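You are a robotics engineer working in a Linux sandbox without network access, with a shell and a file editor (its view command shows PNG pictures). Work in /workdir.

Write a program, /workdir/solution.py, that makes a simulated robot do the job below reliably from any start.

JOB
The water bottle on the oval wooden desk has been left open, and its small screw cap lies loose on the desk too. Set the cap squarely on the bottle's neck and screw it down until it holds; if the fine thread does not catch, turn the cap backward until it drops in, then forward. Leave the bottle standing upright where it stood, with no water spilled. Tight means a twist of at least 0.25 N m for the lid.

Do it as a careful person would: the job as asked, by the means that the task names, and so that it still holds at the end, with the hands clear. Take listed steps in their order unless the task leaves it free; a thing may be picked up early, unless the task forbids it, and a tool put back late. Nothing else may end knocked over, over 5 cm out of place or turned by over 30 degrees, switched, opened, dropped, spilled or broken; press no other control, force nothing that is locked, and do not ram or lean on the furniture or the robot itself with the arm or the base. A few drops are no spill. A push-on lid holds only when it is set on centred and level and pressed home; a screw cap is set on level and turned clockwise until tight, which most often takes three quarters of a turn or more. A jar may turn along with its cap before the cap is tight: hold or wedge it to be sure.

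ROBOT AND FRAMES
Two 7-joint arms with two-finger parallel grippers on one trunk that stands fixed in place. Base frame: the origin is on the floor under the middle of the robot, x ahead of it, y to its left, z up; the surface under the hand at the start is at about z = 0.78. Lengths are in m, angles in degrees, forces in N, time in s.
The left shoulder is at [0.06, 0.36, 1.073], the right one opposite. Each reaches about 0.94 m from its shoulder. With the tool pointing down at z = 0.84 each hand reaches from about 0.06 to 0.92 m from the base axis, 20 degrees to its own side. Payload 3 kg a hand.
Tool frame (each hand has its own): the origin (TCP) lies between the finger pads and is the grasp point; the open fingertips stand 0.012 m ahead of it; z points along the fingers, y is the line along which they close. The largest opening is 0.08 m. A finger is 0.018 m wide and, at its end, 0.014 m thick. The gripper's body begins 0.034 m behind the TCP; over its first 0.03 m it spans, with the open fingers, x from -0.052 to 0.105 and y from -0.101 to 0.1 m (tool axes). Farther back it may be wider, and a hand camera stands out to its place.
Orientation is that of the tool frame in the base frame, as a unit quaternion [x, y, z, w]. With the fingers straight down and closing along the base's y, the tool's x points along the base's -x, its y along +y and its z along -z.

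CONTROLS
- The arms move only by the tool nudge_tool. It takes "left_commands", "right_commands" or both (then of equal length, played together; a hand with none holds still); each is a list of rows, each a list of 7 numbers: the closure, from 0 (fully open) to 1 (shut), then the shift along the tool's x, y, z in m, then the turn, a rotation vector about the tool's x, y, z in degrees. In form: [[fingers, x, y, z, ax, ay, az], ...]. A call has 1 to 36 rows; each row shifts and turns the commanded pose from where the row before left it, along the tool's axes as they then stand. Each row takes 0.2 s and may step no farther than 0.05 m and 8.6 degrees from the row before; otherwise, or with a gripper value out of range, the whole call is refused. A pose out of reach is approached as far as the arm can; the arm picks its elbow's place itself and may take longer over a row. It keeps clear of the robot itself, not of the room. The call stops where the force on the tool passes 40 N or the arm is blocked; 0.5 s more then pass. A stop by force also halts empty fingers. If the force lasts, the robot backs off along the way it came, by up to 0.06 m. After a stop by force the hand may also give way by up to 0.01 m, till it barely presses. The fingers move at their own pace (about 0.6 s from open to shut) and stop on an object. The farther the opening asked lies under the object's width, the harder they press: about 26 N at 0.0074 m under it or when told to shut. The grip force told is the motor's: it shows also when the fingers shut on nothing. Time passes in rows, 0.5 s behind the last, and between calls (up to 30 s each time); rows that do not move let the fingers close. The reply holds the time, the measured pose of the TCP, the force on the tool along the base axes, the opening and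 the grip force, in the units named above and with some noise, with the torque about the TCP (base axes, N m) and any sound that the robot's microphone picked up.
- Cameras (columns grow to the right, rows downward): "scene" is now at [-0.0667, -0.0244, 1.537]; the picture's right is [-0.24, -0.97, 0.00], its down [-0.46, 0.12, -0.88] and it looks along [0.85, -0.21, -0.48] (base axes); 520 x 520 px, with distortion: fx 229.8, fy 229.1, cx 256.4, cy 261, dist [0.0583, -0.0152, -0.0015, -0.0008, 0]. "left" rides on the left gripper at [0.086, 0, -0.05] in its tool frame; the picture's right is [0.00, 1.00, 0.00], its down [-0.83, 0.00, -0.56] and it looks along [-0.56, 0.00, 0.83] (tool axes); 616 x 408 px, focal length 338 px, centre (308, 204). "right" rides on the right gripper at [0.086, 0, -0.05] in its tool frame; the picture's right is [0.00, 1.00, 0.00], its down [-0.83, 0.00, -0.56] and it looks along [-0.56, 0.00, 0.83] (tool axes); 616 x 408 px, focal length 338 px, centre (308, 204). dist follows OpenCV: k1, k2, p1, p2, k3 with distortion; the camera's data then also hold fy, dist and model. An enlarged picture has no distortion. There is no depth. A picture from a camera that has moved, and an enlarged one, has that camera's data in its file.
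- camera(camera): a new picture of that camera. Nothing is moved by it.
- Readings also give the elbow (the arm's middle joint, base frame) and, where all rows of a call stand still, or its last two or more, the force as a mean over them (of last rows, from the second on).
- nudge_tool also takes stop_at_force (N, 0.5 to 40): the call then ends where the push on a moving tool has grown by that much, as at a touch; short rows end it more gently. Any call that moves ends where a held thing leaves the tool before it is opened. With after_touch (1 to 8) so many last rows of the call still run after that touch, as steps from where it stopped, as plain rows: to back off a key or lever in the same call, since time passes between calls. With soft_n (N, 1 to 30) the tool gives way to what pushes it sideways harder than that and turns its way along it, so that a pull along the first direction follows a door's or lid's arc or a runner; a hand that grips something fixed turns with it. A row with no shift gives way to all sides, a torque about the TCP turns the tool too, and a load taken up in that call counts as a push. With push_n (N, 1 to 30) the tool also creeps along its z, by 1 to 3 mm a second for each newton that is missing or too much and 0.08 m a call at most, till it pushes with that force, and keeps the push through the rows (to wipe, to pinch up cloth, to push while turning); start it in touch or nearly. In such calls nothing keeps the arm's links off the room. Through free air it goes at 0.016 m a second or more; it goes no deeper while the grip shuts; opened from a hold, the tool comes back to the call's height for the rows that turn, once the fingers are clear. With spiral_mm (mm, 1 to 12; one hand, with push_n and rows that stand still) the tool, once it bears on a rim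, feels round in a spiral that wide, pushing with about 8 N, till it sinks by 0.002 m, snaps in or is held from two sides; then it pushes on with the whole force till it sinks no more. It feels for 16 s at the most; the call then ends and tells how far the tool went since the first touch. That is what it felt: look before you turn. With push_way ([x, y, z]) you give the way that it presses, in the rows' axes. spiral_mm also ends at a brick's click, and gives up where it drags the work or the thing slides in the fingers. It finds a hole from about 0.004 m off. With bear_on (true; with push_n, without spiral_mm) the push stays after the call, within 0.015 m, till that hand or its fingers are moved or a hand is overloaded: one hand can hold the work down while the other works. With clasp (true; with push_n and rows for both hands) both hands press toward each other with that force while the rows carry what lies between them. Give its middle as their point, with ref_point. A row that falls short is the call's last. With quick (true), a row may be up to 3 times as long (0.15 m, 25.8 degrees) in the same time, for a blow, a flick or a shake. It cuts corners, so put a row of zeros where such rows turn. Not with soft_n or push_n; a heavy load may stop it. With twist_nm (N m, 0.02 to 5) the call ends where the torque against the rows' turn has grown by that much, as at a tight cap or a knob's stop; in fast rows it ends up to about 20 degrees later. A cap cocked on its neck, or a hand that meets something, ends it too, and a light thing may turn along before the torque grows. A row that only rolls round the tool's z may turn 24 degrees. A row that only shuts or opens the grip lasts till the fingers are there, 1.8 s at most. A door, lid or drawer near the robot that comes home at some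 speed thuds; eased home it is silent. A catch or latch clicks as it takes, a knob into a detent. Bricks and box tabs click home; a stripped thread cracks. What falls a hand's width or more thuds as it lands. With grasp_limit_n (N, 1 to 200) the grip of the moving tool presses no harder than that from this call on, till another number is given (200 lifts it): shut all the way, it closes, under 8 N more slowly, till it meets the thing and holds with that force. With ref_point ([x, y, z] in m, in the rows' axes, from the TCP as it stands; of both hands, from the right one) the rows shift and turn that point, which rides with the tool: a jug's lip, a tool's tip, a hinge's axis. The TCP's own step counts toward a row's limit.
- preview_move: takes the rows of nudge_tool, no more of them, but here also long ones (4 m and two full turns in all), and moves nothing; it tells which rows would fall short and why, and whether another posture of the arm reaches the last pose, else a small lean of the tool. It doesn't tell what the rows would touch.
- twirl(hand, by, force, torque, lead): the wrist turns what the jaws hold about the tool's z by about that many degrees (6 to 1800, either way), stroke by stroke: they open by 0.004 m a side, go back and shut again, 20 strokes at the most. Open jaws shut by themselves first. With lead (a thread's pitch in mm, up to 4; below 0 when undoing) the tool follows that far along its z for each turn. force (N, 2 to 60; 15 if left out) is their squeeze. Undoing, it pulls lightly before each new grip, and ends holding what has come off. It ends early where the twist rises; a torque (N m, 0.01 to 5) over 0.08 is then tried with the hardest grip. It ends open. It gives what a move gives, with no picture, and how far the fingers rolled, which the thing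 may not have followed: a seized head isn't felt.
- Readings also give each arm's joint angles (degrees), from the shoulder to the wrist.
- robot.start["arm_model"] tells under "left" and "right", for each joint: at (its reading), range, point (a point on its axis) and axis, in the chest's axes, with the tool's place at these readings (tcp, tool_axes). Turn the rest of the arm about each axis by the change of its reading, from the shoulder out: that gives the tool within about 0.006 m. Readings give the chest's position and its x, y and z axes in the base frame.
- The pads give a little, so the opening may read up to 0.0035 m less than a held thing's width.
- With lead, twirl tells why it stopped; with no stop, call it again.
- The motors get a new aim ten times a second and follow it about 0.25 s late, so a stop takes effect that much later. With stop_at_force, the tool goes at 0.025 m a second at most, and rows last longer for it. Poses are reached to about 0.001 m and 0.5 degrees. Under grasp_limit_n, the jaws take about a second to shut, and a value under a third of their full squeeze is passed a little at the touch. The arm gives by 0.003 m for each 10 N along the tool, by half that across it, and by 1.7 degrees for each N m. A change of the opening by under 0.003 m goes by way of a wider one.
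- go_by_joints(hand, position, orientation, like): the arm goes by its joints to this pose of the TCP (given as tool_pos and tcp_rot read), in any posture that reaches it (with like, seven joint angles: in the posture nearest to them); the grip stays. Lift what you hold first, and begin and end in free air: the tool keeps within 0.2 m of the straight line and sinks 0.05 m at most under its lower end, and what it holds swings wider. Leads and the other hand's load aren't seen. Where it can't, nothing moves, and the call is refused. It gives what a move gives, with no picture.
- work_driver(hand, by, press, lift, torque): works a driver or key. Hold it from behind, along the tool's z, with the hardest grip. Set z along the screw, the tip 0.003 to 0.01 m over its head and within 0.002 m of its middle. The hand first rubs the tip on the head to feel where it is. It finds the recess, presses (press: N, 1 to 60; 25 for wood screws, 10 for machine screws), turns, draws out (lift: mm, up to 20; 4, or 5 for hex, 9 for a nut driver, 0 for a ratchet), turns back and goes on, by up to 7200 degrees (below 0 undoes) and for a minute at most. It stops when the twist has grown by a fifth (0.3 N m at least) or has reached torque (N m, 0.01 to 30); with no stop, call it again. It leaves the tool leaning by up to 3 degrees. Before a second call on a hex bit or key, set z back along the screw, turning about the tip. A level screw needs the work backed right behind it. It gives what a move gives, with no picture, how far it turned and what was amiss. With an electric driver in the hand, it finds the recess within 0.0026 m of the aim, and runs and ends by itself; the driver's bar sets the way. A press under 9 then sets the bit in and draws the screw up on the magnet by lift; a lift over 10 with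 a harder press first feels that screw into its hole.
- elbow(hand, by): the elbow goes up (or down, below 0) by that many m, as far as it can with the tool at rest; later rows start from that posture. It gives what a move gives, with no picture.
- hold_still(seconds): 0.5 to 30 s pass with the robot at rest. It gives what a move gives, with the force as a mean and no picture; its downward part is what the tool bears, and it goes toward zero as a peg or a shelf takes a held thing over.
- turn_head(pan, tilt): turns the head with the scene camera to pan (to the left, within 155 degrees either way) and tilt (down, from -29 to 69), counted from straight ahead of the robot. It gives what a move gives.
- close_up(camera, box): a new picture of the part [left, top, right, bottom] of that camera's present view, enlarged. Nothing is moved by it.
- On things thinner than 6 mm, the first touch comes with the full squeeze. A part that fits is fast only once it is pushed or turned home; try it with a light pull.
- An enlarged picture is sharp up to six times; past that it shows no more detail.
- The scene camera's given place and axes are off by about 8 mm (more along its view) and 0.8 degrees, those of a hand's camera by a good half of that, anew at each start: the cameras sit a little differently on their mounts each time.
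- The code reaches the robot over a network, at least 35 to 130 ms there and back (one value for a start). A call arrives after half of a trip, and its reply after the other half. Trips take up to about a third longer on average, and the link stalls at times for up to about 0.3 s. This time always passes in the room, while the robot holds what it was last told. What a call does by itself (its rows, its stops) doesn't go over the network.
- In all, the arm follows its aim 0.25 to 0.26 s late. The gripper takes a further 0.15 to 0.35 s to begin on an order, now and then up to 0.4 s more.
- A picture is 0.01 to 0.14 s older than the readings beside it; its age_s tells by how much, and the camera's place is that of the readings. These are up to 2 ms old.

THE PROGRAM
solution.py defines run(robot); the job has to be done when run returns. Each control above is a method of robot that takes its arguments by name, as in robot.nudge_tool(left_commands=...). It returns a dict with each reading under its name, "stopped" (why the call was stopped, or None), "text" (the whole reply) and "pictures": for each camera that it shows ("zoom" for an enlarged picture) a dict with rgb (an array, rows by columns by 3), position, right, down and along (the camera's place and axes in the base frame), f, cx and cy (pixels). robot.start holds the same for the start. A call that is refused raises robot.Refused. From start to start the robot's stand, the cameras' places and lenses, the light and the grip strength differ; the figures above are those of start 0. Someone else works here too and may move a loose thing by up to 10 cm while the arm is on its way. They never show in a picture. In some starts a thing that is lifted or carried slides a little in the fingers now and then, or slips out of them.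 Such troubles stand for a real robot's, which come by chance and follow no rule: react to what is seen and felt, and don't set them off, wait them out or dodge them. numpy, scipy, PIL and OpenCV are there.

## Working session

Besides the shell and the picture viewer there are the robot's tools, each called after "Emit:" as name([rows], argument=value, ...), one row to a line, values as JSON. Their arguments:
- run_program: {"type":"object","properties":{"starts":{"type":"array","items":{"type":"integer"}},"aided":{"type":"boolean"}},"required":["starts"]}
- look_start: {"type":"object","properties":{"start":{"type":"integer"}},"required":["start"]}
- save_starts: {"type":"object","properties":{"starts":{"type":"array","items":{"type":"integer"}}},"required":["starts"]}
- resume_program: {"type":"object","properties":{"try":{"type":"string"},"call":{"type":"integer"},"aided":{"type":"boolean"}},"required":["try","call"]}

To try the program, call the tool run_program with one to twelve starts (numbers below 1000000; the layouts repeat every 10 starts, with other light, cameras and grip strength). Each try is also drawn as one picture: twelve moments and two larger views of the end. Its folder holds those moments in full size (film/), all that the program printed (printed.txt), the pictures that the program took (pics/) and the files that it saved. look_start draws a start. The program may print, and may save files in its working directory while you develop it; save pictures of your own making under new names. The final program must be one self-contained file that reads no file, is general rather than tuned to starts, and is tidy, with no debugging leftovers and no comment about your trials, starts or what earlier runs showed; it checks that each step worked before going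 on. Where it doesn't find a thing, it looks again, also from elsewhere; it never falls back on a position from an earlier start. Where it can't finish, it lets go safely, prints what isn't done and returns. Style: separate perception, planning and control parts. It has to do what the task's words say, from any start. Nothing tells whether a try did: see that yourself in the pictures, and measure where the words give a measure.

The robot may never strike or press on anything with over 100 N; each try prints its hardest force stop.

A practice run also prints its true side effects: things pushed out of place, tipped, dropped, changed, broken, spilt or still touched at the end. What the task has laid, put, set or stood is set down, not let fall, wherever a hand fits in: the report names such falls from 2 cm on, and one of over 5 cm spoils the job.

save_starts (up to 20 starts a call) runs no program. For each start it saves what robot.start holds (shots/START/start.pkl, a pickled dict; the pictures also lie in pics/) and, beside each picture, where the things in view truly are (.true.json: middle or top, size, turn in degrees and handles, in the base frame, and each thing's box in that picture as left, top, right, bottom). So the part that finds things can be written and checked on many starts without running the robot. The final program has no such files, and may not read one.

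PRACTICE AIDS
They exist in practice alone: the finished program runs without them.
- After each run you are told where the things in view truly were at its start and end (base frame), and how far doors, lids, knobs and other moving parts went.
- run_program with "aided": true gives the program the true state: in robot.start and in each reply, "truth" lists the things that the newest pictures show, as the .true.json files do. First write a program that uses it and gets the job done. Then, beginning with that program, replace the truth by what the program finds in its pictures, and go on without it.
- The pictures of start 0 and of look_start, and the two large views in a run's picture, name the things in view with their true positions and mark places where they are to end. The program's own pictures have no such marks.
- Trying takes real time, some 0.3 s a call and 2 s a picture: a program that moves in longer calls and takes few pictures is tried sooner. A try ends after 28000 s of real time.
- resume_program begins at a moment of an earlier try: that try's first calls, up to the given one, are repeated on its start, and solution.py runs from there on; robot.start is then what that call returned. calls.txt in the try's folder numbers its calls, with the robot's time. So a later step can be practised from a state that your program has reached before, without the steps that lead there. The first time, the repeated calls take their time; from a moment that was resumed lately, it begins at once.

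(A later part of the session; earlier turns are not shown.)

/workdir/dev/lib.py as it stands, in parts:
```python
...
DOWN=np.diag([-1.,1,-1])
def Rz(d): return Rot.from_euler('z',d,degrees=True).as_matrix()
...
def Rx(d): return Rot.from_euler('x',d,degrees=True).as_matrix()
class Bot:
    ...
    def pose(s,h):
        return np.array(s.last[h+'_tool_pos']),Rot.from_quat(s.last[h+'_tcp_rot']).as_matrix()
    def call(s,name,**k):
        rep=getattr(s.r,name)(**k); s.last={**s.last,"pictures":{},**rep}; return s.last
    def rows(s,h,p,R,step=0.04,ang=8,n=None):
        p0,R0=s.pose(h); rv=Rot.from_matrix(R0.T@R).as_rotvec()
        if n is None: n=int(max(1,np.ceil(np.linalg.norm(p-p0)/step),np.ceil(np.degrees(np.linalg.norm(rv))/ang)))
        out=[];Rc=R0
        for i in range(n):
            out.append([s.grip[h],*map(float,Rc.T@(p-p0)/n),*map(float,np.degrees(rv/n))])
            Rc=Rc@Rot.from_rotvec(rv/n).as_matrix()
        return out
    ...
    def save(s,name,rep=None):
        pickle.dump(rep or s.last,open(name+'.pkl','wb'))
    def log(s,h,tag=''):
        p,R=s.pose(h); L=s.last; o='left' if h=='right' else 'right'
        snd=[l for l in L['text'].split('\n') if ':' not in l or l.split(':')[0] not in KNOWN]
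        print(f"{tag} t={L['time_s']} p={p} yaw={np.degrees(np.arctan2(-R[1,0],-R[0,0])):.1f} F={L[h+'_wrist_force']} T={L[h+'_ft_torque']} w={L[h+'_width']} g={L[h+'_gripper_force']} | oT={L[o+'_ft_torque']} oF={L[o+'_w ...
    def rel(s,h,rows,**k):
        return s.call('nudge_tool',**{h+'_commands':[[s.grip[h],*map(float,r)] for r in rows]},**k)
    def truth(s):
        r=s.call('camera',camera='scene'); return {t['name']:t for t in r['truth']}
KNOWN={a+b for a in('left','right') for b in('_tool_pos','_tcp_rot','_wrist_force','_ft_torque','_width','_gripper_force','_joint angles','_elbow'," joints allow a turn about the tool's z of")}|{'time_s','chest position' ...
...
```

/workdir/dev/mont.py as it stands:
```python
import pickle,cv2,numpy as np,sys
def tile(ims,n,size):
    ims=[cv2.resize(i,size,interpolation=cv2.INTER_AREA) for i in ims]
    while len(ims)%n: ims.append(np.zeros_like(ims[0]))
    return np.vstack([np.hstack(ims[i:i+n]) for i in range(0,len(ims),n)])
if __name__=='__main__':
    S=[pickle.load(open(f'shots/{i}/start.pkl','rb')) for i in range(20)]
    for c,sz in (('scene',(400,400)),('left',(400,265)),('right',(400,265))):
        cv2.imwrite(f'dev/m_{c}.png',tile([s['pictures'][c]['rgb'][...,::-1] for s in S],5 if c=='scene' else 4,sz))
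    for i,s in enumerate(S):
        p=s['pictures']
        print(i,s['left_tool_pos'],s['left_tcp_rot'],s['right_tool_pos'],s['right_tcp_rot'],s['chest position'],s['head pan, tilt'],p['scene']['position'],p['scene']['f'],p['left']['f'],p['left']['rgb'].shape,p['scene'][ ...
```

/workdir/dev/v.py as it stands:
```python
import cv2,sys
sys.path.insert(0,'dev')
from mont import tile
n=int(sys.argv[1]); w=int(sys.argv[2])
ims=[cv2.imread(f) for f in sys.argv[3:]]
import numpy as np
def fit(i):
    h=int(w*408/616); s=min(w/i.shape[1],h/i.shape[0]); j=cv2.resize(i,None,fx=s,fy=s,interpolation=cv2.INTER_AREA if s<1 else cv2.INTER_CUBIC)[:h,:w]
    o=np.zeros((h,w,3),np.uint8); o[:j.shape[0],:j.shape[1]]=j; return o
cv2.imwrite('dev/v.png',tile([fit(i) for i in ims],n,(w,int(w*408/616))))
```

View /workdir/dev/v.png

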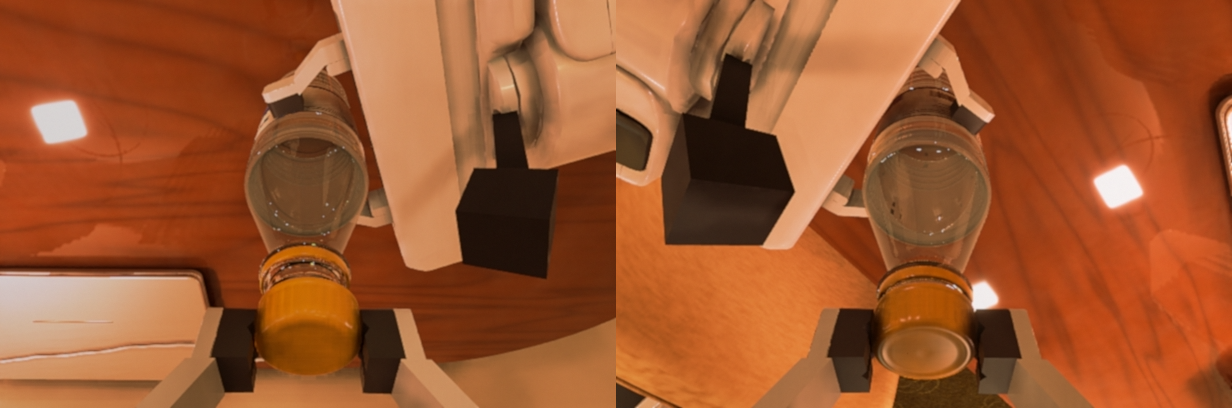

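```bash
cd /workdir; tail -5 runs/006_start1/calls.txt; cat > dev/e4.py <<'E'
def run(robot):
    b=Bot(robot); b.grip={'left':1.,'right':1.}
    def tr():
        t=b.truth(); print('   lid',t['lid']['centre'],t['lid']['yaw'],t['lid']['tilt'],t['lid']['foot_top_z'],'bottle',t['water bottle']['centre'],t['water bottle']['yaw'],{k:v for k,v in t['lid'].items() if k not in('name','centre','size','yaw','tilt','foot_top_z')})
    b.grip['right']=0.4
    b.rel('right',[Z]*2); b.log('right','open')
    tr()
    b.rel('right',[[0,0,0,0,0,-20]]*12); b.log('right','rew')
    b.grip['right']=1
    b.rel('right',[Z]*2); b.log('right','shut')
    for i in range(14):
        b.rel('right',[[0,0,0.003*5/360,0,0,5]]*3,twist_nm=0.2); b.log('right','fwd')
        if b.last['stopped']: break
    tr()
    for i in range(8):
        b.rel('right',[[0,0,0,0,0,2]]*1); b.log('right','fwd')
        if abs(b.last['right_ft_torque'][2])>0.45: break
    b.call('hold_still',seconds=1); b.log('right'); 
    tr()
    b.call('camera',camera='right'); b.save('b')
E
cat dev/lib.py dev/e4.py > solution.py
```

```text
48 56.9 s nudge_tool
49 57.7 s nudge_tool
50 58.5 s nudge_tool
51 58.5 s camera
52 58.6 s camera
```

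Emit:
resume_program(try="runs/006_start1", call=52, aided=true)

```text
start 1: the program ran to its end; ended at 77 s after 16 calls; force stops 0; side effects: water is still touched; water/cap is still touched; picture: runs/007_start1/film.png
truly, at the start (base frame, m): water bottle middle [0.76, -0.1, 0.886], turned 0.0 degrees; lid middle [0.73, 0.05, 0.786], turned 0.0 degrees
truly, at the end (base frame, m): water bottle middle [0.758, -0.1, 0.887], turned 0.0 degrees; lid middle [0.758, -0.099, 0.991], turned 159.0 degrees; desk drawer middle [0.745, -0.241, 0.661], slid to 0.0 (shut 0.0, open 0.3); laptop charger cord middle [1.098, -0.295, 0.795]; desk chair middle [0.684, -0.178, 0.444], turned 0.0 degrees; laptop lid middle [1.056, -0.393, 0.795], turned to -0.0 degrees (shut 0.0, open 125.0); laptop middle [1.056, -0.393, 0.786], turned 0.0 degrees
truly, parts that move: desk drawer slides from 0 (shut) to 300 (open) mm: 0 at the start, 0 to 0 on the way, 0 at the end; laptop lid turns from 0 (shut) to 125 (open) degrees: -0 at the start, -0 to -0 on the way, -0 at the end
0.01, 0.0, 0.01] w=0.0476 g=0.0 | oT=[0.0, 0.03, 0.02] oF=[-0.1, -0.1, 0.3] stop=None ['right_mean force: [0.26, 0.07, 1.16]']
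   lid [0.758, -0.099, 0.991] -113.0 0 [0.984, 0.998] bottle [0.758, -0.098, 0.887] 9.0 {}
rew t=64.0 p=[ 0.7575 -0.0991  0.9977] yaw=116.7 F=[-0.2, -0.8, 0.6] T=[0.0, -0.01, -0.02] w=0.0476 g=0.2 | oT=[-0.05, 0.05, 0.0] oF=[1.0, -0.1, 0.0] stop=None []
shut t=65.7 p=[ 0.7578 -0.0988  0.9977] yaw=116.0 F=[0.8, 0.9, 0.0] T=[0.02, -0.03, -0.03] w=0.0307 g=35.8 | oT=[-0.05, -0.01, -0.02] oF=[-1.1, -0.3, 0.8] stop=None ['right_mean force: [0.37, 0.25, -0.07]']
fwd t=66.9 p=[ 0.7579 -0.0987  0.9975] yaw=101.1 F=[-0.4, 0.3, -0.4] T=[0.04, 0.0, -0.01] w=0.0307 g=35.8 | oT=[-0.1, 0.02, -0.05] oF=[-0.3, -0.1, 0.0] stop=None []
fwd t=68.8 p=[ 0.758  -0.0987  0.9974] yaw=86.4 F=[1.4, 0.5, -0.6] T=[0.02, -0.03, 0.05] w=0.0306 g=35.8 | oT=[-0.05, 0.02, -0.02] oF=[-1.1, 0.2, 0.4] stop=None []
fwd t=70.0 p=[ 0.7574 -0.0987  0.9976] yaw=71.0 F=[1.2, 0.3, -2.0] T=[0.07, 0.01, 0.0] w=0.0306 g=35.9 | oT=[0.05, -0.07, -0.01] oF=[-0.8, -1.1, -0.9] stop=None []
fwd t=71.4 p=[ 0.7571 -0.0987  0.9979] yaw=56.3 F=[-0.4, 1.2, -4.3] T=[0.04, -0.01, 0.19] w=0.0306 g=35.3 | oT=[0.03, -0.02, -0.19] oF=[-0.5, -0.5, 2.1] stop=None []
fwd t=72.5 p=[ 0.7578 -0.0984  0.9976] yaw=41.5 F=[1.0, 0.4, -2.6] T=[0.11, 0.02, 0.32] w=0.0306 g=35.7 | oT=[-0.08, -0.13, -0.38] oF=[-0.8, -0.6, 1.1] stop=None []
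fwd t=73.9 p=[ 0.758  -0.0989  0.997 ] yaw=28.6 F=[0.6, -0.3, -0.4] T=[0.04, 0.02, 0.03] w=0.0308 g=35.8 | oT=[-0.03, -0.05, -0.07] oF=[0.1, -0.1, 0.4] stop=stopped in row 3 (right hand): the torque grew by the amount asked; the commanded pose is now the measured one ['stopped in row 3 (right hand): the torque grew by the amount asked; the commanded pose is now the measured one']
   lid [0.758, -0.099, 0.99] 161.0 0 [0.984, 0.997] bottle [0.758, -0.1, 0.887] 2.0 {}
fwd t=74.8 p=[ 0.758  -0.0987  0.9972] yaw=27.5 F=[-0.5, -1.0, -0.6] T=[-0.02, 0.01, 0.45] w=0.0308 g=35.9 | oT=[-0.02, 0.02, -0.43] oF=[0.8, 0.8, 0.0] stop=None []
fwd t=75.6 p=[ 0.7581 -0.0985  0.9972] yaw=25.9 F=[-0.8, -0.5, -0.4] T=[-0.01, 0.01, 0.75] w=0.0308 g=35.9 | oT=[-0.08, 0.08, -0.73] oF=[0.3, 0.8, 0.3] stop=None []
 t=77.2 p=[ 0.7581 -0.0986  0.9973] yaw=25.9 F=[-1.0, -0.4, 0.1] T=[0.02, 0.05, 0.75] w=0.0308 g=35.9 | oT=[-0.05, 0.09, -0.69] oF=[-0.1, 0.1, 0.6] stop=None ['right_mean force: [-0.84, -0.46, 0.0]']
   lid [0.758, -0.099, 0.991] 159.0 1 [0.984, 0.997] bottle [0.758, -0.1, 0.887] 0.0 {}
```

```bash
cd /workdir; sed -n 52,60p runs/007_start1/calls.txt; cat > dev/e5.py <<'E'
def run(robot):
    b=Bot(robot); b.grip={'left':1.,'right':1.}
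    def tr():
        t=b.truth(); return (t['lid']['yaw'],t['water bottle']['yaw'],t['lid']['foot_top_z'])
    def lg(tag):
        p,R=b.pose('right');L=b.last
        print(tag,L['time_s'],p,round(np.degrees(np.arctan2(-R[1,0],-R[0,0])),1),L['right_ft_torque'][2],L['left_ft_torque'][2],L['right_wrist_force'],L['stopped'],[l for l in L['text'].split('\n') if l.split(':')[0] not in KNOWN and 'mean' not in l],tr())
    b.rel('right',[[0,0,0.0003,0,0,6]]*5);lg('a')
    for i in range(24):
        b.rel('right',[[0,0,0,0,0,3]]*1); lg('f')
        if abs(b.last['right_ft_torque'][2])>0.6: break
    for i in range(10):
        b.rel('right',[[0,0,0,0,0,-3]]*1); lg('b')
E
cat dev/lib.py dev/e5.py > solution.py
```

```text
52 59.5 s camera
53 61.0 s nudge_tool
54 61.0 s camera
55 64.0 s nudge_tool
56 65.7 s nudge_tool
57 66.9 s nudge_tool
58 68.8 s nudge_tool
59 70.0 s nudge_tool
60 71.4 s nudge_tool
```

Emit:
resume_program(try="runs/007_start1", call=56, aided=true)

```text
start 1: the program ran to its end; ended at 94 s after 62 calls; force stops 0; side effects: water is still touched; water/cap is still touched; picture: runs/008_start1/film.png
truly, at the start (base frame, m): water bottle middle [0.76, -0.1, 0.886], turned 0.0 degrees; lid middle [0.73, 0.05, 0.786], turned 0.0 degrees
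truly, at the end (base frame, m): water bottle middle [0.759, -0.099, 0.887], turned 5.0 degrees; lid middle [0.758, -0.099, 0.99], turned -172.0 degrees; desk drawer middle [0.745, -0.241, 0.661], slid to 0.0 (shut 0.0, open 0.3); laptop charger cord middle [1.098, -0.295, 0.795]; desk chair middle [0.684, -0.178, 0.444], turned 0.0 degrees; laptop lid middle [1.056, -0.393, 0.795], turned to -0.0 degrees (shut 0.0, open 125.0); laptop middle [1.056, -0.393, 0.786], turned 0.0 degrees
truly, parts that move: desk drawer slides from 0 (shut) to 300 (open) mm: 0 at the start, 0 to 0 on the way, 0 at the end; laptop lid turns from 0 (shut) to 125 (open) degrees: -0 at the start, -0 to -0 on the way, -0 at the end
 [0.984, 0.997])
f 73.5 [ 0.758  -0.0983  0.997 ] 65.1 0.0 -0.02 [-0.3, -0.1, 2.6] None [] (-164.0, 9.0, [0.984, 0.997])
f 74.3 [ 0.758  -0.0984  0.997 ] 62.3 0.07 -0.08 [-1.4, -0.4, 3.6] None [] (-167.0, 9.0, [0.984, 0.997])
f 75.2 [ 0.758  -0.0982  0.9969] 59.3 0.15 -0.08 [-0.6, 0.2, 2.8] None [] (-170.0, 9.0, [0.984, 0.997])
f 76.0 [ 0.7579 -0.0983  0.9969] 56.4 0.13 -0.15 [0.2, 0.5, 1.2] None [] (-173.0, 9.0, [0.984, 0.997])
f 76.9 [ 0.7579 -0.0983  0.9969] 53.4 0.2 -0.21 [0.9, -0.8, 1.1] None [] (-175.0, 9.0, [0.984, 0.997])
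f 77.8 [ 0.7579 -0.0983  0.9969] 50.6 0.26 -0.26 [-0.4, -0.2, 0.5] None [] (-178.0, 9.0, [0.984, 0.997])
f 78.6 [ 0.7579 -0.0982  0.9968] 47.6 0.36 -0.3 [-0.8, -0.1, -0.3] None [] (179.0, 8.0, [0.984, 0.997])
f 79.5 [ 0.758  -0.0982  0.9968] 44.4 0.34 -0.3 [-0.3, 0.6, -0.5] None [] (176.0, 7.0, [0.984, 0.997])
f 80.4 [ 0.7581 -0.0992  0.9969] 41.6 0.28 -0.29 [1.4, -0.1, 0.3] None [] (173.0, 5.0, [0.984, 0.997])
f 81.3 [ 0.7577 -0.0984  0.9971] 38.8 0.37 -0.39 [0.9, -1.1, 2.7] None [] (170.0, 4.0, [0.984, 0.997])
f 82.1 [ 0.7582 -0.0984  0.997 ] 36.0 0.44 -0.44 [0.2, -1.5, 2.8] None [] (168.0, 4.0, [0.984, 0.997])
f 83.0 [ 0.7581 -0.0985  0.997 ] 32.8 0.51 -0.43 [0.2, -1.0, 0.2] None [] (165.0, 4.0, [0.984, 0.997])
f 83.8 [ 0.7584 -0.0986  0.9968] 30.1 0.55 -0.58 [0.7, -0.3, -0.8] None [] (162.0, 4.0, [0.983, 0.997])
f 84.7 [ 0.7583 -0.0981  0.9969] 27.3 0.77 -0.74 [0.1, -0.4, 0.4] None [] (160.0, 2.0, [0.983, 0.997])
b 85.5 [ 0.7578 -0.0984  0.9969] 29.0 0.11 -0.09 [1.9, 0.4, -0.3] None [] (161.0, 3.0, [0.984, 0.997])
b 86.4 [ 0.7583 -0.0986  0.9969] 31.1 -0.37 0.37 [1.0, -0.3, 0.0] None [] (163.0, 4.0, [0.984, 0.997])
b 87.3 [ 0.7587 -0.0986  0.9968] 34.3 -0.43 0.42 [1.4, -1.3, 0.5] None [] (167.0, 6.0, [0.984, 0.997])
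b 88.2 [ 0.7585 -0.0988  0.9968] 37.4 -0.43 0.48 [1.4, -1.1, 0.5] None [] (170.0, 6.0, [0.984, 0.997])
b 89.0 [ 0.7582 -0.0983  0.9969] 40.3 -0.45 0.41 [3.1, -1.0, 0.5] None [] (172.0, 6.0, [0.984, 0.997])
b 89.9 [ 0.7582 -0.0989  0.9969] 43.4 -0.36 0.38 [1.2, -1.6, 3.3] None [] (175.0, 5.0, [0.984, 0.997])
b 90.9 [ 0.7584 -0.0986  0.9969] 46.5 -0.26 0.31 [2.4, -1.6, 0.9] None [] (179.0, 5.0, [0.984, 0.997])
b 91.8 [ 0.7584 -0.0988  0.9969] 49.7 -0.23 0.24 [2.4, -1.5, 1.6] None [] (-178.0, 5.0, [0.984, 0.997])
b 92.6 [ 0.7584 -0.0986  0.997 ] 52.8 -0.19 0.19 [2.9, -0.7, 1.2] None [] (-175.0, 5.0, [0.984, 0.997])
b 93.5 [ 0.7584 -0.0986  0.997 ] 56.1 -0.14 0.11 [2.9, -2.0, 2.7] None [] (-172.0, 5.0, [0.984, 0.997])
```

```bash
cd /workdir; cat runs/008_start1/printed.txt | cut -c1-200
```

```text
a 67.3 [ 0.758  -0.0985  0.9973] 85.8 -0.02 -0.01 [-0.4, -0.3, 2.5] None [] (-143.0, 9.0, [0.984, 0.997])
f 68.2 [ 0.7579 -0.0984  0.9972] 83.1 0.0 0.01 [-0.4, 0.3, 2.7] None [] (-146.0, 9.0, [0.984, 0.997])
f 69.2 [ 0.758  -0.0984  0.9972] 80.0 0.05 -0.03 [-0.8, -0.2, 3.6] None [] (-149.0, 9.0, [0.984, 0.997])
f 70.1 [ 0.7579 -0.0985  0.9972] 77.0 0.01 -0.03 [-0.1, -0.7, 3.2] None [] (-152.0, 9.0, [0.984, 0.997])
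f 70.9 [ 0.7577 -0.0985  0.9971] 74.1 0.04 -0.05 [0.7, -0.1, 3.2] None [] (-155.0, 9.0, [0.984, 0.997])
f 71.8 [ 0.7579 -0.0982  0.9971] 71.0 0.01 -0.04 [0.4, -0.3, 2.1] None [] (-158.0, 9.0, [0.984, 0.997])
f 72.6 [ 0.758  -0.0983  0.997 ] 68.1 0.0 -0.02 [0.6, -0.4, 2.6] None [] (-161.0, 9.0, [0.984, 0.997])
f 73.5 [ 0.758  -0.0983  0.997 ] 65.1 0.0 -0.02 [-0.3, -0.1, 2.6] None [] (-164.0, 9.0, [0.984, 0.997])
f 74.3 [ 0.758  -0.0984  0.997 ] 62.3 0.07 -0.08 [-1.4, -0.4, 3.6] None [] (-167.0, 9.0, [0.984, 0.997])
f 75.2 [ 0.758  -0.0982  0.9969] 59.3 0.15 -0.08 [-0.6, 0.2, 2.8] None [] (-170.0, 9.0, [0.984, 0.997])
f 76.0 [ 0.7579 -0.0983  0.9969] 56.4 0.13 -0.15 [0.2, 0.5, 1.2] None [] (-173.0, 9.0, [0.984, 0.997])
f 76.9 [ 0.7579 -0.0983  0.9969] 53.4 0.2 -0.21 [0.9, -0.8, 1.1] None [] (-175.0, 9.0, [0.984, 0.997])
f 77.8 [ 0.7579 -0.0983  0.9969] 50.6 0.26 -0.26 [-0.4, -0.2, 0.5] None [] (-178.0, 9.0, [0.984, 0.997])
f 78.6 [ 0.7579 -0.0982  0.9968] 47.6 0.36 -0.3 [-0.8, -0.1, -0.3] None [] (179.0, 8.0, [0.984, 0.997])
f 79.5 [ 0.758  -0.0982  0.9968] 44.4 0.34 -0.3 [-0.3, 0.6, -0.5] None [] (176.0, 7.0, [0.984, 0.997])
f 80.4 [ 0.7581 -0.0992  0.9969] 41.6 0.28 -0.29 [1.4, -0.1, 0.3] None [] (173.0, 5.0, [0.984, 0.997])
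f 81.3 [ 0.7577 -0.0984  0.9971] 38.8 0.37 -0.39 [0.9, -1.1, 2.7] None [] (170.0, 4.0, [0.984, 0.997])
f 82.1 [ 0.7582 -0.0984  0.997 ] 36.0 0.44 -0.44 [0.2, -1.5, 2.8] None [] (168.0, 4.0, [0.984, 0.997])
f 83.0 [ 0.7581 -0.0985  0.997 ] 32.8 0.51 -0.43 [0.2, -1.0, 0.2] None [] (165.0, 4.0, [0.984, 0.997])
f 83.8 [ 0.7584 -0.0986  0.9968] 30.1 0.55 -0.58 [0.7, -0.3, -0.8] None [] (162.0, 4.0, [0.983, 0.997])
f 84.7 [ 0.7583 -0.0981  0.9969] 27.3 0.77 -0.74 [0.1, -0.4, 0.4] None [] (160.0, 2.0, [0.983, 0.997])
b 85.5 [ 0.7578 -0.0984  0.9969] 29.0 0.11 -0.09 [1.9, 0.4, -0.3] None [] (161.0, 3.0, [0.984, 0.997])
b 86.4 [ 0.7583 -0.0986  0.9969] 31.1 -0.37 0.37 [1.0, -0.3, 0.0] None [] (163.0, 4.0, [0.984, 0.997])
b 87.3 [ 0.7587 -0.0986  0.9968] 34.3 -0.43 0.42 [1.4, -1.3, 0.5] None [] (167.0, 6.0, [0.984, 0.997])
b 88.2 [ 0.7585 -0.0988  0.9968] 37.4 -0.43 0.48 [1.4, -1.1, 0.5] None [] (170.0, 6.0, [0.984, 0.997])
b 89.0 [ 0.7582 -0.0983  0.9969] 40.3 -0.45 0.41 [3.1, -1.0, 0.5] None [] (172.0, 6.0, [0.984, 0.997])
b 89.9 [ 0.7582 -0.0989  0.9969] 43.4 -0.36 0.38 [1.2, -1.6, 3.3] None [] (175.0, 5.0, [0.984, 0.997])
b 90.9 [ 0.7584 -0.0986  0.9969] 46.5 -0.26 0.31 [2.4, -1.6, 0.9] None [] (179.0, 5.0, [0.984, 0.997])
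b 91.8 [ 0.7584 -0.0988  0.9969] 49.7 -0.23 0.24 [2.4, -1.5, 1.6] None [] (-178.0, 5.0, [0.984, 0.997])
b 92.6 [ 0.7584 -0.0986  0.997 ] 52.8 -0.19 0.19 [2.9, -0.7, 1.2] None [] (-175.0, 5.0, [0.984, 0.997])
b 93.5 [ 0.7584 -0.0986  0.997 ] 56.1 -0.14 0.11 [2.9, -2.0, 2.7] None [] (-172.0, 5.0, [0.984, 0.997])
```

```bash
cd /workdir; cat >> dev/lib.py <<'E'
def tr(b):
    t=b.truth(); l=t.get('lid'); w=t['water bottle']
    return (l and (l['centre'],l['yaw'],l['tilt']),w['centre'],w['yaw'],w['tilt'])
def lg(b,tag,truth=False):
    p,R=b.pose('right');L=b.last
    print(tag,L['time_s'],p,round(np.degrees(np.arctan2(-R[1,0],-R[0,0])),1),L['right_ft_torque'],L['right_wrist_force'],(L['stopped'] or '')[:60],[l[:300] for l in L['text'].split('\n') if l.split(':')[0] not in KNOWN and 'mean' not in l and 'stopped' not in l],tr(b) if truth else '')
def fine(b,h,p,R):
    for i in range(3):
        b.call('nudge_tool',**{h+'_commands':b.rows(h,np.array(p,float),R)+[[b.grip[h]]+Z]*2})
        if np.linalg.norm(b.pose(h)[0]-p)<0.0004: break
E
cat > dev/e6.py <<'E'
def run(robot):
    b=Bot(robot); b.grip={'left':1.,'right':1.}
    B=np.array([0.76,-0.1,0.886])
    R=Rz(100)@DOWN
    fine(b,'right',[B[0],B[1],1.02],R); lg(b,'hover',1)
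    for off in ([0.003,0],[0.002,0],[0.0,0.002],[0.001,0],[0,0]):
        fine(b,'right',[B[0]+off[0],B[1]+off[1],1.012],R); lg(b,f'above {off}',1)
        b.rel('right',[[0,0,0.001,0,0,0]]*16,stop_at_force=3); lg(b,'touch',1)
        if b.pose('right')[0][2]<1.005: break
    b.rel('right',[Z]*5,push_n=4); lg(b,'push',1)
    for i in range(14):
        b.rel('right',[[0,0,0,0,0,8]]*2,push_n=4,twist_nm=0.15); lg(b,'fwd',i%3==0)
        if b.last['stopped']: break
    lg(b,'end',1)
E
cat dev/lib.py dev/e6.py > solution.py
```

```text
(no output)
```

Emit:
resume_program(try="runs/005_start1", call=26, aided=true)

```text
start 1: the program ran to its end; ended at 80 s after 53 calls; force stops 1, the hardest at 42 N; side effects: water is still touched; water/cap is still touched; picture: runs/009_start1/film.png
truly, at the start (base frame, m): water bottle middle [0.76, -0.1, 0.886], turned 0.0 degrees; lid middle [0.73, 0.05, 0.786], turned 0.0 degrees
truly, at the end (base frame, m): water bottle middle [0.759, -0.1, 0.887], turned 2.0 degrees; lid middle [0.759, -0.1, 0.991], turned -44.0 degrees; desk drawer middle [0.745, -0.241, 0.661], slid to 0.0 (shut 0.0, open 0.3); laptop charger cord middle [1.098, -0.295, 0.795]; desk chair middle [0.684, -0.178, 0.444], turned 0.0 degrees; laptop lid middle [1.056, -0.393, 0.795], turned to -0.0 degrees (shut 0.0, open 125.0); laptop middle [1.056, -0.393, 0.786], turned 0.0 degrees
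truly, parts that move: desk drawer slides from 0 (shut) to 300 (open) mm: 0 at the start, 0 to 0 on the way, 0 at the end; laptop lid turns from 0 (shut) to 125 (open) degrees: -0 at the start, -0 to -0 on the way, -0 at the end
], 0.0, 0)
touch 63.9 [ 0.761  -0.1002  1.008 ] 99.8 [0.02, -0.04, -0.02] [-1.8, 0.1, 0.3] stopped in row 6 (right hand): the force on the tool changed [] (([0.761, -0.101, 0.999], 174.0, 1), [0.76, -0.1, 0.886], 0.0, 0)
push 65.5 [ 0.761  -0.1001  1.0079] 99.8 [0.02, 0.02, 0.01] [-0.3, -0.2, 2.7]  [] (([0.761, -0.101, 0.999], 174.0, 1), [0.76, -0.1, 0.886], 0.0, 0)
fwd 66.6 [ 0.7611 -0.1006  1.008 ] 83.8 [0.01, 0.08, 0.03] [-1.4, -1.3, 4.1]  [] (([0.761, -0.101, 0.999], 158.0, 1), [0.76, -0.1, 0.887], 0.0, 0)
fwd 67.6 [ 0.7606 -0.1001  1.0057] 68.1 [0.0, 0.03, -0.01] [-0.5, -0.3, -0.2]  [] 
fwd 68.6 [ 0.7607 -0.1003  1.003 ] 52.0 [0.0, -0.01, -0.02] [-0.6, -0.7, -0.9]  [] 
fwd 69.6 [ 0.7607 -0.0998  1.0014] 35.9 [-0.01, 0.03, 0.01] [-1.5, -0.8, 2.9]  [] (([0.76, -0.1, 0.993], 110.0, 0), [0.76, -0.1, 0.887], 1.0, 0)
fwd 70.6 [ 0.7606 -0.1002  1.0012] 19.8 [-0.01, 0.01, 0.01] [-0.5, 0.3, 2.2]  [] 
fwd 71.6 [ 0.7606 -0.1002  1.001 ] 3.7 [0.01, 0.05, -0.03] [-0.7, -0.9, 3.1]  [] 
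fwd 72.6 [ 0.7606 -0.1003  1.001 ] -12.3 [-0.04, 0.03, 0.03] [-1.0, -1.7, 3.2]  [] (([0.76, -0.1, 0.992], 62.0, 0), [0.76, -0.1, 0.887], 1.0, 0)
fwd 73.6 [ 0.7609 -0.1002  1.0009] -28.2 [-0.05, 0.02, 0.0] [-1.4, -1.3, 3.6]  [] 
fwd 74.6 [ 0.7606 -0.1003  1.0007] -44.4 [-0.06, 0.01, -0.02] [-2.9, -1.7, 2.6]  [] 
fwd 75.6 [ 0.761  -0.1005  1.0005] -60.3 [-0.11, -0.17, 0.01] [-1.6, -2.1, 3.5]  [] (([0.761, -0.1, 0.992], 14.0, 1), [0.76, -0.1, 0.887], 1.0, 0)
fwd 76.8 [ 0.7607 -0.1004  1.0001] -76.4 [-0.02, -0.03, 0.02] [-2.6, -0.5, 4.1]  [] 
fwd 77.8 [ 0.7609 -0.1004  1.    ] -92.3 [-0.11, -0.16, 0.03] [-2.9, -2.9, 4.3]  [] 
fwd 78.8 [ 0.7612 -0.1009  0.9999] -108.2 [0.04, -0.15, 0.01] [-2.2, -1.3, 2.4]  [] (([0.761, -0.1, 0.991], -34.0, 1), [0.76, -0.1, 0.887], 1.0, 1)
fwd 80.0 [ 0.7587 -0.1004  0.9982] -119.4 [-0.11, 0.02, 0.02] [0.3, -1.1, 0.9] stopped in row 2 (right hand): the force on the tool passed  ['right hand out of reach, approached as far as the arm can: row 2 (row 2: joint 7 at its end (1 is at the shoulder); short by 0.0 m and 0.0 degrees)', 'stops so far: 1, the hardest at 42 N'] 
end 80.0 [ 0.7587 -0.1004  0.9982] -119.4 [-0.11, 0.02, 0.02] [0.3, -1.1, 0.9] stopped in row 2 (right hand): the force on the tool passed  ['right hand out of reach, approached as far as the arm can: row 2 (row 2: joint 7 at its end (1 is at the shoulder); short by 0.0 m and 0.0 degrees)', 'stops so far: 1, the hardest at 42 N'] (([0.759, -0.1, 0.991], -44.0, 0), [0.759, -0.1, 0.887], 2.0, 0)
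```

```bash
cd /workdir; cat runs/009_start1/printed.txt | cut -c1-260
```

```text
hover 38.0 [ 0.7603 -0.1002  1.0199] 100.2 [0.04, 0.02, -0.01] [-0.1, -0.7, 0.4]  [] (([0.76, -0.101, 1.011], 175.0, 0), [0.76, -0.1, 0.886], 0.0, 0)
above [0.003, 0] 41.6 [ 0.7635 -0.0999  1.012 ] 99.7 [0.0, 0.01, -0.02] [-0.2, -0.6, -0.9]  [] (([0.764, -0.1, 1.003], 174.0, 0), [0.76, -0.1, 0.886], 0.0, 0)
touch 43.7 [ 0.7633 -0.1007  1.008 ] 99.7 [0.01, 0.02, 0.0] [0.3, 0.1, 0.8] stopped in row 7 (right hand): the force on the tool changed [] (([0.764, -0.101, 1.0], 174.0, 0), [0.76, -0.1, 0.886], 0.0, 0)
above [0.002, 0] 47.3 [ 0.7614 -0.1004  1.0122] 99.7 [0.02, -0.04, -0.01] [0.5, 0.4, -0.1]  [] (([0.762, -0.101, 1.004], 174.0, 0), [0.76, -0.1, 0.886], 0.0, 0)
touch 49.5 [ 0.7625 -0.1006  1.0079] 99.7 [-0.03, -0.01, 0.01] [-0.6, 0.2, 0.7] stopped in row 8 (right hand): the force on the tool changed [] (([0.763, -0.101, 0.999], 174.0, 0), [0.76, -0.1, 0.886], 0.0, 0)
above [0.0, 0.002] 50.7 [ 0.7601 -0.0977  1.0122] 100.2 [0.02, 0.0, 0.0] [-0.5, 0.2, -0.6]  [] (([0.76, -0.098, 1.004], 175.0, 0), [0.76, -0.1, 0.886], 0.0, 0)
touch 52.9 [ 0.7603 -0.0976  1.008 ] 100.2 [-0.04, 0.02, 0.01] [-0.1, 0.0, 1.0] stopped in row 8 (right hand): the force on the tool changed [] (([0.761, -0.098, 1.0], 175.0, 0), [0.76, -0.1, 0.886], 0.0, 0)
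above [0.001, 0] 56.5 [ 0.7614 -0.1     1.0112] 100.4 [-0.04, 0.02, -0.01] [0.0, 0.4, 0.3]  [] (([0.761, -0.101, 1.003], 175.0, 0), [0.76, -0.1, 0.886], 0.0, 0)
touch 58.5 [ 0.761  -0.0997  1.0079] 100.3 [0.01, 0.03, 0.01] [0.4, 0.2, 0.5] stopped in row 7 (right hand): the force on the tool changed [] (([0.761, -0.1, 0.999], 175.0, 0), [0.76, -0.1, 0.886], 0.0, 0)
above [0, 0] 62.0 [ 0.7606 -0.1007  1.0119] 99.8 [-0.01, 0.03, -0.01] [-0.2, 0.8, -0.4]  [] (([0.761, -0.101, 1.003], 174.0, 1), [0.76, -0.1, 0.886], 0.0, 0)
touch 63.9 [ 0.761  -0.1002  1.008 ] 99.8 [0.02, -0.04, -0.02] [-1.8, 0.1, 0.3] stopped in row 6 (right hand): the force on the tool changed [] (([0.761, -0.101, 0.999], 174.0, 1), [0.76, -0.1, 0.886], 0.0, 0)
push 65.5 [ 0.761  -0.1001  1.0079] 99.8 [0.02, 0.02, 0.01] [-0.3, -0.2, 2.7]  [] (([0.761, -0.101, 0.999], 174.0, 1), [0.76, -0.1, 0.886], 0.0, 0)
fwd 66.6 [ 0.7611 -0.1006  1.008 ] 83.8 [0.01, 0.08, 0.03] [-1.4, -1.3, 4.1]  [] (([0.761, -0.101, 0.999], 158.0, 1), [0.76, -0.1, 0.887], 0.0, 0)
fwd 67.6 [ 0.7606 -0.1001  1.0057] 68.1 [0.0, 0.03, -0.01] [-0.5, -0.3, -0.2]  [] 
fwd 68.6 [ 0.7607 -0.1003  1.003 ] 52.0 [0.0, -0.01, -0.02] [-0.6, -0.7, -0.9]  [] 
fwd 69.6 [ 0.7607 -0.0998  1.0014] 35.9 [-0.01, 0.03, 0.01] [-1.5, -0.8, 2.9]  [] (([0.76, -0.1, 0.993], 110.0, 0), [0.76, -0.1, 0.887], 1.0, 0)
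fwd 70.6 [ 0.7606 -0.1002  1.0012] 19.8 [-0.01, 0.01, 0.01] [-0.5, 0.3, 2.2]  [] 
fwd 71.6 [ 0.7606 -0.1002  1.001 ] 3.7 [0.01, 0.05, -0.03] [-0.7, -0.9, 3.1]  [] 
fwd 72.6 [ 0.7606 -0.1003  1.001 ] -12.3 [-0.04, 0.03, 0.03] [-1.0, -1.7, 3.2]  [] (([0.76, -0.1, 0.992], 62.0, 0), [0.76, -0.1, 0.887], 1.0, 0)
fwd 73.6 [ 0.7609 -0.1002  1.0009] -28.2 [-0.05, 0.02, 0.0] [-1.4, -1.3, 3.6]  [] 
fwd 74.6 [ 0.7606 -0.1003  1.0007] -44.4 [-0.06, 0.01, -0.02] [-2.9, -1.7, 2.6]  [] 
fwd 75.6 [ 0.761  -0.1005  1.0005] -60.3 [-0.11, -0.17, 0.01] [-1.6, -2.1, 3.5]  [] (([0.761, -0.1, 0.992], 14.0, 1), [0.76, -0.1, 0.887], 1.0, 0)
fwd 76.8 [ 0.7607 -0.1004  1.0001] -76.4 [-0.02, -0.03, 0.02] [-2.6, -0.5, 4.1]  [] 
fwd 77.8 [ 0.7609 -0.1004  1.    ] -92.3 [-0.11, -0.16, 0.03] [-2.9, -2.9, 4.3]  [] 
fwd 78.8 [ 0.7612 -0.1009  0.9999] -108.2 [0.04, -0.15, 0.01] [-2.2, -1.3, 2.4]  [] (([0.761, -0.1, 0.991], -34.0, 1), [0.76, -0.1, 0.887], 1.0, 1)
fwd 80.0 [ 0.7587 -0.1004  0.9982] -119.4 [-0.11, 0.02, 0.02] [0.3, -1.1, 0.9] stopped in row 2 (right hand): the force on the tool passed  ['right hand out of reach, approached as far as the arm can: row 2 (row 2: joint 7 at its end (1 is at the shoulder); sh
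end 80.0 [ 0.7587 -0.1004  0.9982] -119.4 [-0.11, 0.02, 0.02] [0.3, -1.1, 0.9] stopped in row 2 (right hand): the force on the tool passed  ['right hand out of reach, approached as far as the arm can: row 2 (row 2: joint 7 at its end (1 is at the shoulder); sh
```

```bash
cd /workdir; cat > dev/e7.py <<'E'
def run(robot):
    b=Bot(robot); b.grip={'left':1.,'right':1.}
    B=np.array([0.76,-0.1,0.886])
    R=Rz(100)@DOWN
    off=[0.002,-0.0015]
    fine(b,'right',[B[0],B[1],1.02],R); lg(b,'hover',1)
    fine(b,'right',[B[0]+off[0],B[1]+off[1],1.012],R); lg(b,f'above {off}',1)
    b.rel('right',[[0,0,0.001,0,0,0]]*16,stop_at_force=3); lg(b,'touch',1)
    b.rel('right',[Z]*5,push_n=6,spiral_mm=4); lg(b,'spiral',1)
    b.call('camera',camera='right'); b.save('a')
    b.rel('right',[[0,0,0,0,0,-4]]*10,push_n=4,twist_nm=0.12); lg(b,'back',1)
    b.rel('right',[[0,0,0,0,0,8]]*22,push_n=4,twist_nm=0.12); lg(b,'fwd',1)
    r=b.call('twirl',hand='right',by=400,force=30,torque=0.4,lead=3); lg(b,'twirl',1); print(r['text'][:700])
    b.call('camera',camera='right'); b.save('b')
    b.call('close_up',camera='right',box=[208,220,408,400]); b.save('c')
E
cat dev/lib.py dev/e7.py > solution.py
```

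```text
(no output)
```

Emit:
resume_program(try="runs/005_start1", call=26, aided=true)

```text
start 1: the program ran to its end; ended at 82 s after 20 calls; force stops 0; side effects: water is still touched; picture: runs/010_start1/film.png
truly, at the start (base frame, m): water bottle middle [0.76, -0.1, 0.886], turned 0.0 degrees; lid middle [0.73, 0.05, 0.786], turned 0.0 degrees
truly, at the end (base frame, m): water bottle middle [0.76, -0.1, 0.887], turned 5.0 degrees; lid middle [0.76, -0.1, 0.99], turned -89.0 degrees; desk drawer middle [0.745, -0.241, 0.661], slid to 0.0 (shut 0.0, open 0.3); laptop charger cord middle [1.098, -0.295, 0.795]; desk chair middle [0.684, -0.178, 0.444], turned 0.0 degrees; laptop lid middle [1.056, -0.393, 0.795], turned to -0.0 degrees (shut 0.0, open 125.0); laptop middle [1.056, -0.393, 0.786], turned 0.0 degrees
truly, parts that move: desk drawer slides from 0 (shut) to 300 (open) mm: 0 at the start, 0 to 0 on the way, 0 at the end; laptop lid turns from 0 (shut) to 125 (open) degrees: -0 at the start, -0 to -0 on the way, -0 at the end
hover 38.0 [ 0.7602 -0.1001  1.0199] 100.1 [-0.01, 0.04, 0.02] [0.4, -0.1, -0.8]  [] (([0.76, -0.101, 1.011], 170.0, 0), [0.76, -0.1, 0.886], 0.0, 0)
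above [0.002, -0.0015] 41.6 [ 0.7625 -0.1012  1.0123] 99.7 [0.0, 0.0, 0.01] [-0.2, -0.2, -0.7]  [] (([0.763, -0.102, 1.004], 170.0, 0), [0.76, -0.1, 0.886], 0.0, 0)
touch 43.8 [ 0.7625 -0.1019  1.0081] 99.7 [0.0, 0.04, 0.03] [0.3, 0.2, 0.6] stopped in row 8 (right hand): the force on the tool changed [] (([0.763, -0.102, 0.999], 170.0, 1), [0.76, -0.1, 0.886], 0.0, 0)
spiral 50.8 [ 0.7604 -0.0986  1.0017] 99.7 [0.01, 0.0, -0.05] [-1.0, -0.1, 0.0] stopped in row 5 (right hand): it sank and bears again, or i ['the right tool went since the first touch: [-0.0021, 0.0031, -0.0062]'] (([0.76, -0.099, 0.993], 170.0, 1), [0.76, -0.1, 0.887], 1.0, 0)
back 52.0 [ 0.7604 -0.0994  1.0019] 103.8 [0.06, -0.03, -0.02] [-1.2, -1.0, 0.3] stopped in row 3 (right hand): the torque grew by the amount [] (([0.761, -0.1, 0.993], 174.0, 0), [0.76, -0.1, 0.887], 5.0, 0)
fwd 57.1 [ 0.7606 -0.0992  1.    ] -72.2 [-0.08, -0.08, 0.0] [-0.9, -2.9, 4.0]  [] (([0.761, -0.099, 0.991], -2.0, 0), [0.76, -0.1, 0.887], 5.0, 0)
twirl 81.6 [ 0.7602 -0.0994  0.9989] 71.0 [-0.02, 0.01, -0.02] [-0.2, 0.5, -1.2] the twist at the wrist rose to the torque asked for ['fingers rolled: 89.0', 'strokes: 3'] (([0.76, -0.1, 0.99], -89.0, 0), [0.76, -0.1, 0.887], 5.0, 0)
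time_s: 81.6
left_tool_pos: [0.7588, -0.0958, 0.8815]
left_tcp_rot: [0.578, -0.403, 0.581, 0.407]
left_wrist_force: [-1.1, -0.3, 0.3]
left_mean force: [-0.61, 0.18, -0.04]
left_ft_torque: [0.02, -0.03, 0.01]
left_width: 0.06
left_gripper_force: 13.2
left_joint angles: [13.7, 60.9, 17.5, 74.7, 115.5, 52.1, 30.7]
left_elbow: [0.3592, 0.2599, 1.1612]
right_tool_pos: [0.7602, -0.0994, 0.9989]
right_tcp_rot: [-0.581, 0.814, 0.003, 0.003]
right_wrist_force: [-0.2, 0.5, -1.2]
right_mean force: [-0.12, -0.01, 0.11]
right_ft_torque: [-0.02, 0.01, -0.02]
right_width: 0.0477
right_gripper_force: 0.0
right_joint angles: [7.1, 42.5, 20.0, 68.6, -13.7, 70.9, -44.3]
right_elbow: [0.3267, -0.2966, 1.2537]
c
```

```bash
cd /workdir; cat runs/010_start1/printed.txt | cut -c1-600 | head -8;  python3 dev/v.py 3 616 $(ls runs/010_start1/pics/*{right,zoom}.png | sort | grep -v /000|tail -3)
```

```text
hover 38.0 [ 0.7602 -0.1001  1.0199] 100.1 [-0.01, 0.04, 0.02] [0.4, -0.1, -0.8]  [] (([0.76, -0.101, 1.011], 170.0, 0), [0.76, -0.1, 0.886], 0.0, 0)
above [0.002, -0.0015] 41.6 [ 0.7625 -0.1012  1.0123] 99.7 [0.0, 0.0, 0.01] [-0.2, -0.2, -0.7]  [] (([0.763, -0.102, 1.004], 170.0, 0), [0.76, -0.1, 0.886], 0.0, 0)
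touch 43.8 [ 0.7625 -0.1019  1.0081] 99.7 [0.0, 0.04, 0.03] [0.3, 0.2, 0.6] stopped in row 8 (right hand): the force on the tool changed [] (([0.763, -0.102, 0.999], 170.0, 1), [0.76, -0.1, 0.886], 0.0, 0)
spiral 50.8 [ 0.7604 -0.0986  1.0017] 99.7 [0.01, 0.0, -0.05] [-1.0, -0.1, 0.0] stopped in row 5 (right hand): it sank and bears again, or i ['the right tool went since the first touch: [-0.0021, 0.0031, -0.0062]'] (([0.76, -0.099, 0.993], 170.0, 1), [0.76, -0.1, 0.887], 1.0, 0)
back 52.0 [ 0.7604 -0.0994  1.0019] 103.8 [0.06, -0.03, -0.02] [-1.2, -1.0, 0.3] stopped in row 3 (right hand): the torque grew by the amount [] (([0.761, -0.1, 0.993], 174.0, 0), [0.76, -0.1, 0.887], 5.0, 0)
fwd 57.1 [ 0.7606 -0.0992  1.    ] -72.2 [-0.08, -0.08, 0.0] [-0.9, -2.9, 4.0]  [] (([0.761, -0.099, 0.991], -2.0, 0), [0.76, -0.1, 0.887], 5.0, 0)
twirl 81.6 [ 0.7602 -0.0994  0.9989] 71.0 [-0.02, 0.01, -0.02] [-0.2, 0.5, -1.2] the twist at the wrist rose to the torque asked for ['fingers rolled: 89.0', 'strokes: 3'] (([0.76, -0.1, 0.99], -89.0, 0), [0.76, -0.1, 0.887], 5.0, 0)
time_s: 81.6
```

View /workdir/dev/v.png

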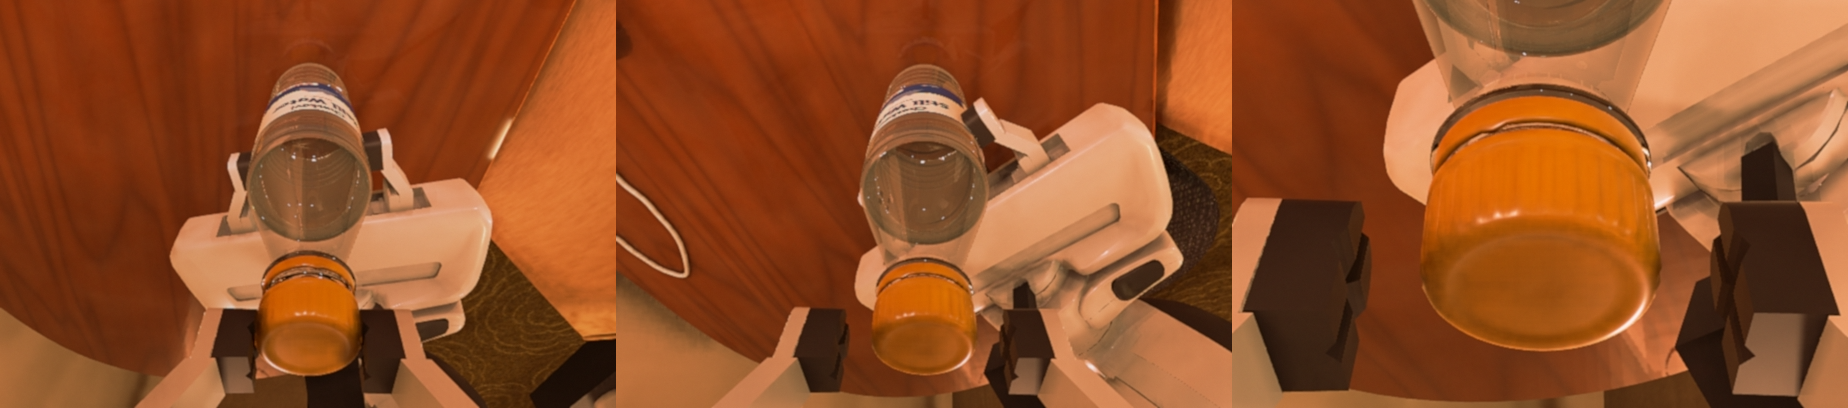

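```bash
cd /workdir; tail -4 runs/010_start1/calls.txt; cat > dev/e8.py <<'E'
def run(robot):
    b=Bot(robot); b.grip={'left':1.,'right':1.}
    b.rel('left',[Z]*2,grasp_limit_n=25); print(b.last['left_gripper_force'],b.last['left_width'])
    b.rel('right',[Z]*2,grasp_limit_n=200); lg(b,'shut',1)
    for i in range(24):
        b.rel('right',[[0,0,0,0,0,3]]*1); lg(b,'f',1)
        if abs(b.last['right_ft_torque'][2])>0.6: break
E
cat dev/lib.py dev/e8.py > solution.py
```

```text
43 81.6 s twirl
44 81.6 s camera
45 81.7 s camera
46 81.8 s close_up
```

Emit:
resume_program(try="runs/010_start1", call=46, aided=true)

```text
start 1: the program ran to its end; ended at 89 s after 13 calls; force stops 0; side effects: water is still touched; water/cap is still touched; picture: runs/011_start1/film.png
truly, at the start (base frame, m): water bottle middle [0.76, -0.1, 0.886], turned 0.0 degrees; lid middle [0.73, 0.05, 0.786], turned 0.0 degrees
truly, at the end (base frame, m): water bottle middle [0.76, -0.1, 0.887], turned 4.0 degrees; lid middle [0.76, -0.1, 0.99], turned -98.0 degrees; desk drawer middle [0.745, -0.241, 0.661], slid to 0.0 (shut 0.0, open 0.3); laptop charger cord middle [1.098, -0.295, 0.795]; desk chair middle [0.684, -0.178, 0.444], turned 0.0 degrees; laptop lid middle [1.056, -0.393, 0.795], turned to -0.0 degrees (shut 0.0, open 125.0); laptop middle [1.056, -0.393, 0.786], turned 0.0 degrees
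truly, parts that move: desk drawer slides from 0 (shut) to 300 (open) mm: 0 at the start, 0 to 0 on the way, 0 at the end; laptop lid turns from 0 (shut) to 125 (open) degrees: -0 at the start, -0 to -0 on the way, -0 at the end
22.1 0.059
shut 84.4 [ 0.7606 -0.0998  0.9982] 69.2 [0.01, -0.01, 0.02] [-0.5, -0.1, -0.6]  [] (([0.76, -0.1, 0.99], -91.0, 0), [0.76, -0.1, 0.887], 5.0, 0)
f 85.3 [ 0.7604 -0.0997  0.9981] 67.2 [-0.04, 0.0, 0.48] [-1.1, 0.7, 0.3]  [] (([0.76, -0.1, 0.99], -93.0, 0), [0.76, -0.1, 0.887], 4.0, 0)
f 86.2 [ 0.7608 -0.1001  0.9981] 63.5 [0.01, -0.07, 0.29] [-1.1, 0.1, -0.9]  [] (([0.76, -0.101, 0.99], -95.0, 0), [0.76, -0.1, 0.887], 5.0, 0)
f 87.0 [ 0.7606 -0.1002  0.9981] 60.9 [-0.01, -0.02, 0.39] [-0.6, 0.0, -0.7]  [] (([0.76, -0.1, 0.99], -96.0, 0), [0.76, -0.1, 0.887], 4.0, 0)
f 87.9 [ 0.7605 -0.0999  0.998 ] 58.2 [0.0, -0.05, 0.52] [0.0, 0.0, -0.1]  [] (([0.76, -0.1, 0.99], -97.0, 0), [0.76, -0.1, 0.887], 4.0, 0)
f 88.7 [ 0.7609 -0.0998  0.9981] 55.7 [0.03, 0.02, 0.78] [-1.4, 0.1, 0.5]  [] (([0.76, -0.1, 0.99], -98.0, 0), [0.76, -0.1, 0.887], 4.0, 0)
```

```bash
cd /workdir; cat > dev/e9.py <<'E'
def run(robot):
    b=Bot(robot); b.grip={'left':1.,'right':1.}
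    B=np.array([0.76,-0.1,0.886])
    R=Rz(100)@DOWN@Rx(7)
    c=np.array([B[0],B[1],0.990])
    fine(b,'right',c-R[:,2]*0.035,R); lg(b,'hover',1)
    fine(b,'right',c-R[:,2]*0.024,R); lg(b,f'above',1)
    b.rel('right',[[0,0,0.001,0,0,0]]*16,stop_at_force=3); lg(b,'touch',1)
    b.rel('right',[Z]*5,push_n=8,spiral_mm=4); lg(b,'spiral',1)
    b.call('camera',camera='right'); b.save('a')
    for i in range(8):
        b.rel('right',[[0,0,0,0,0,8]]*3,push_n=5,twist_nm=0.15); lg(b,'fwd',1)
        if b.last['stopped']: break
    b.call('camera',camera='right'); b.save('b')
E
cat dev/lib.py dev/e9.py > solution.py
```

```text
(no output)
```

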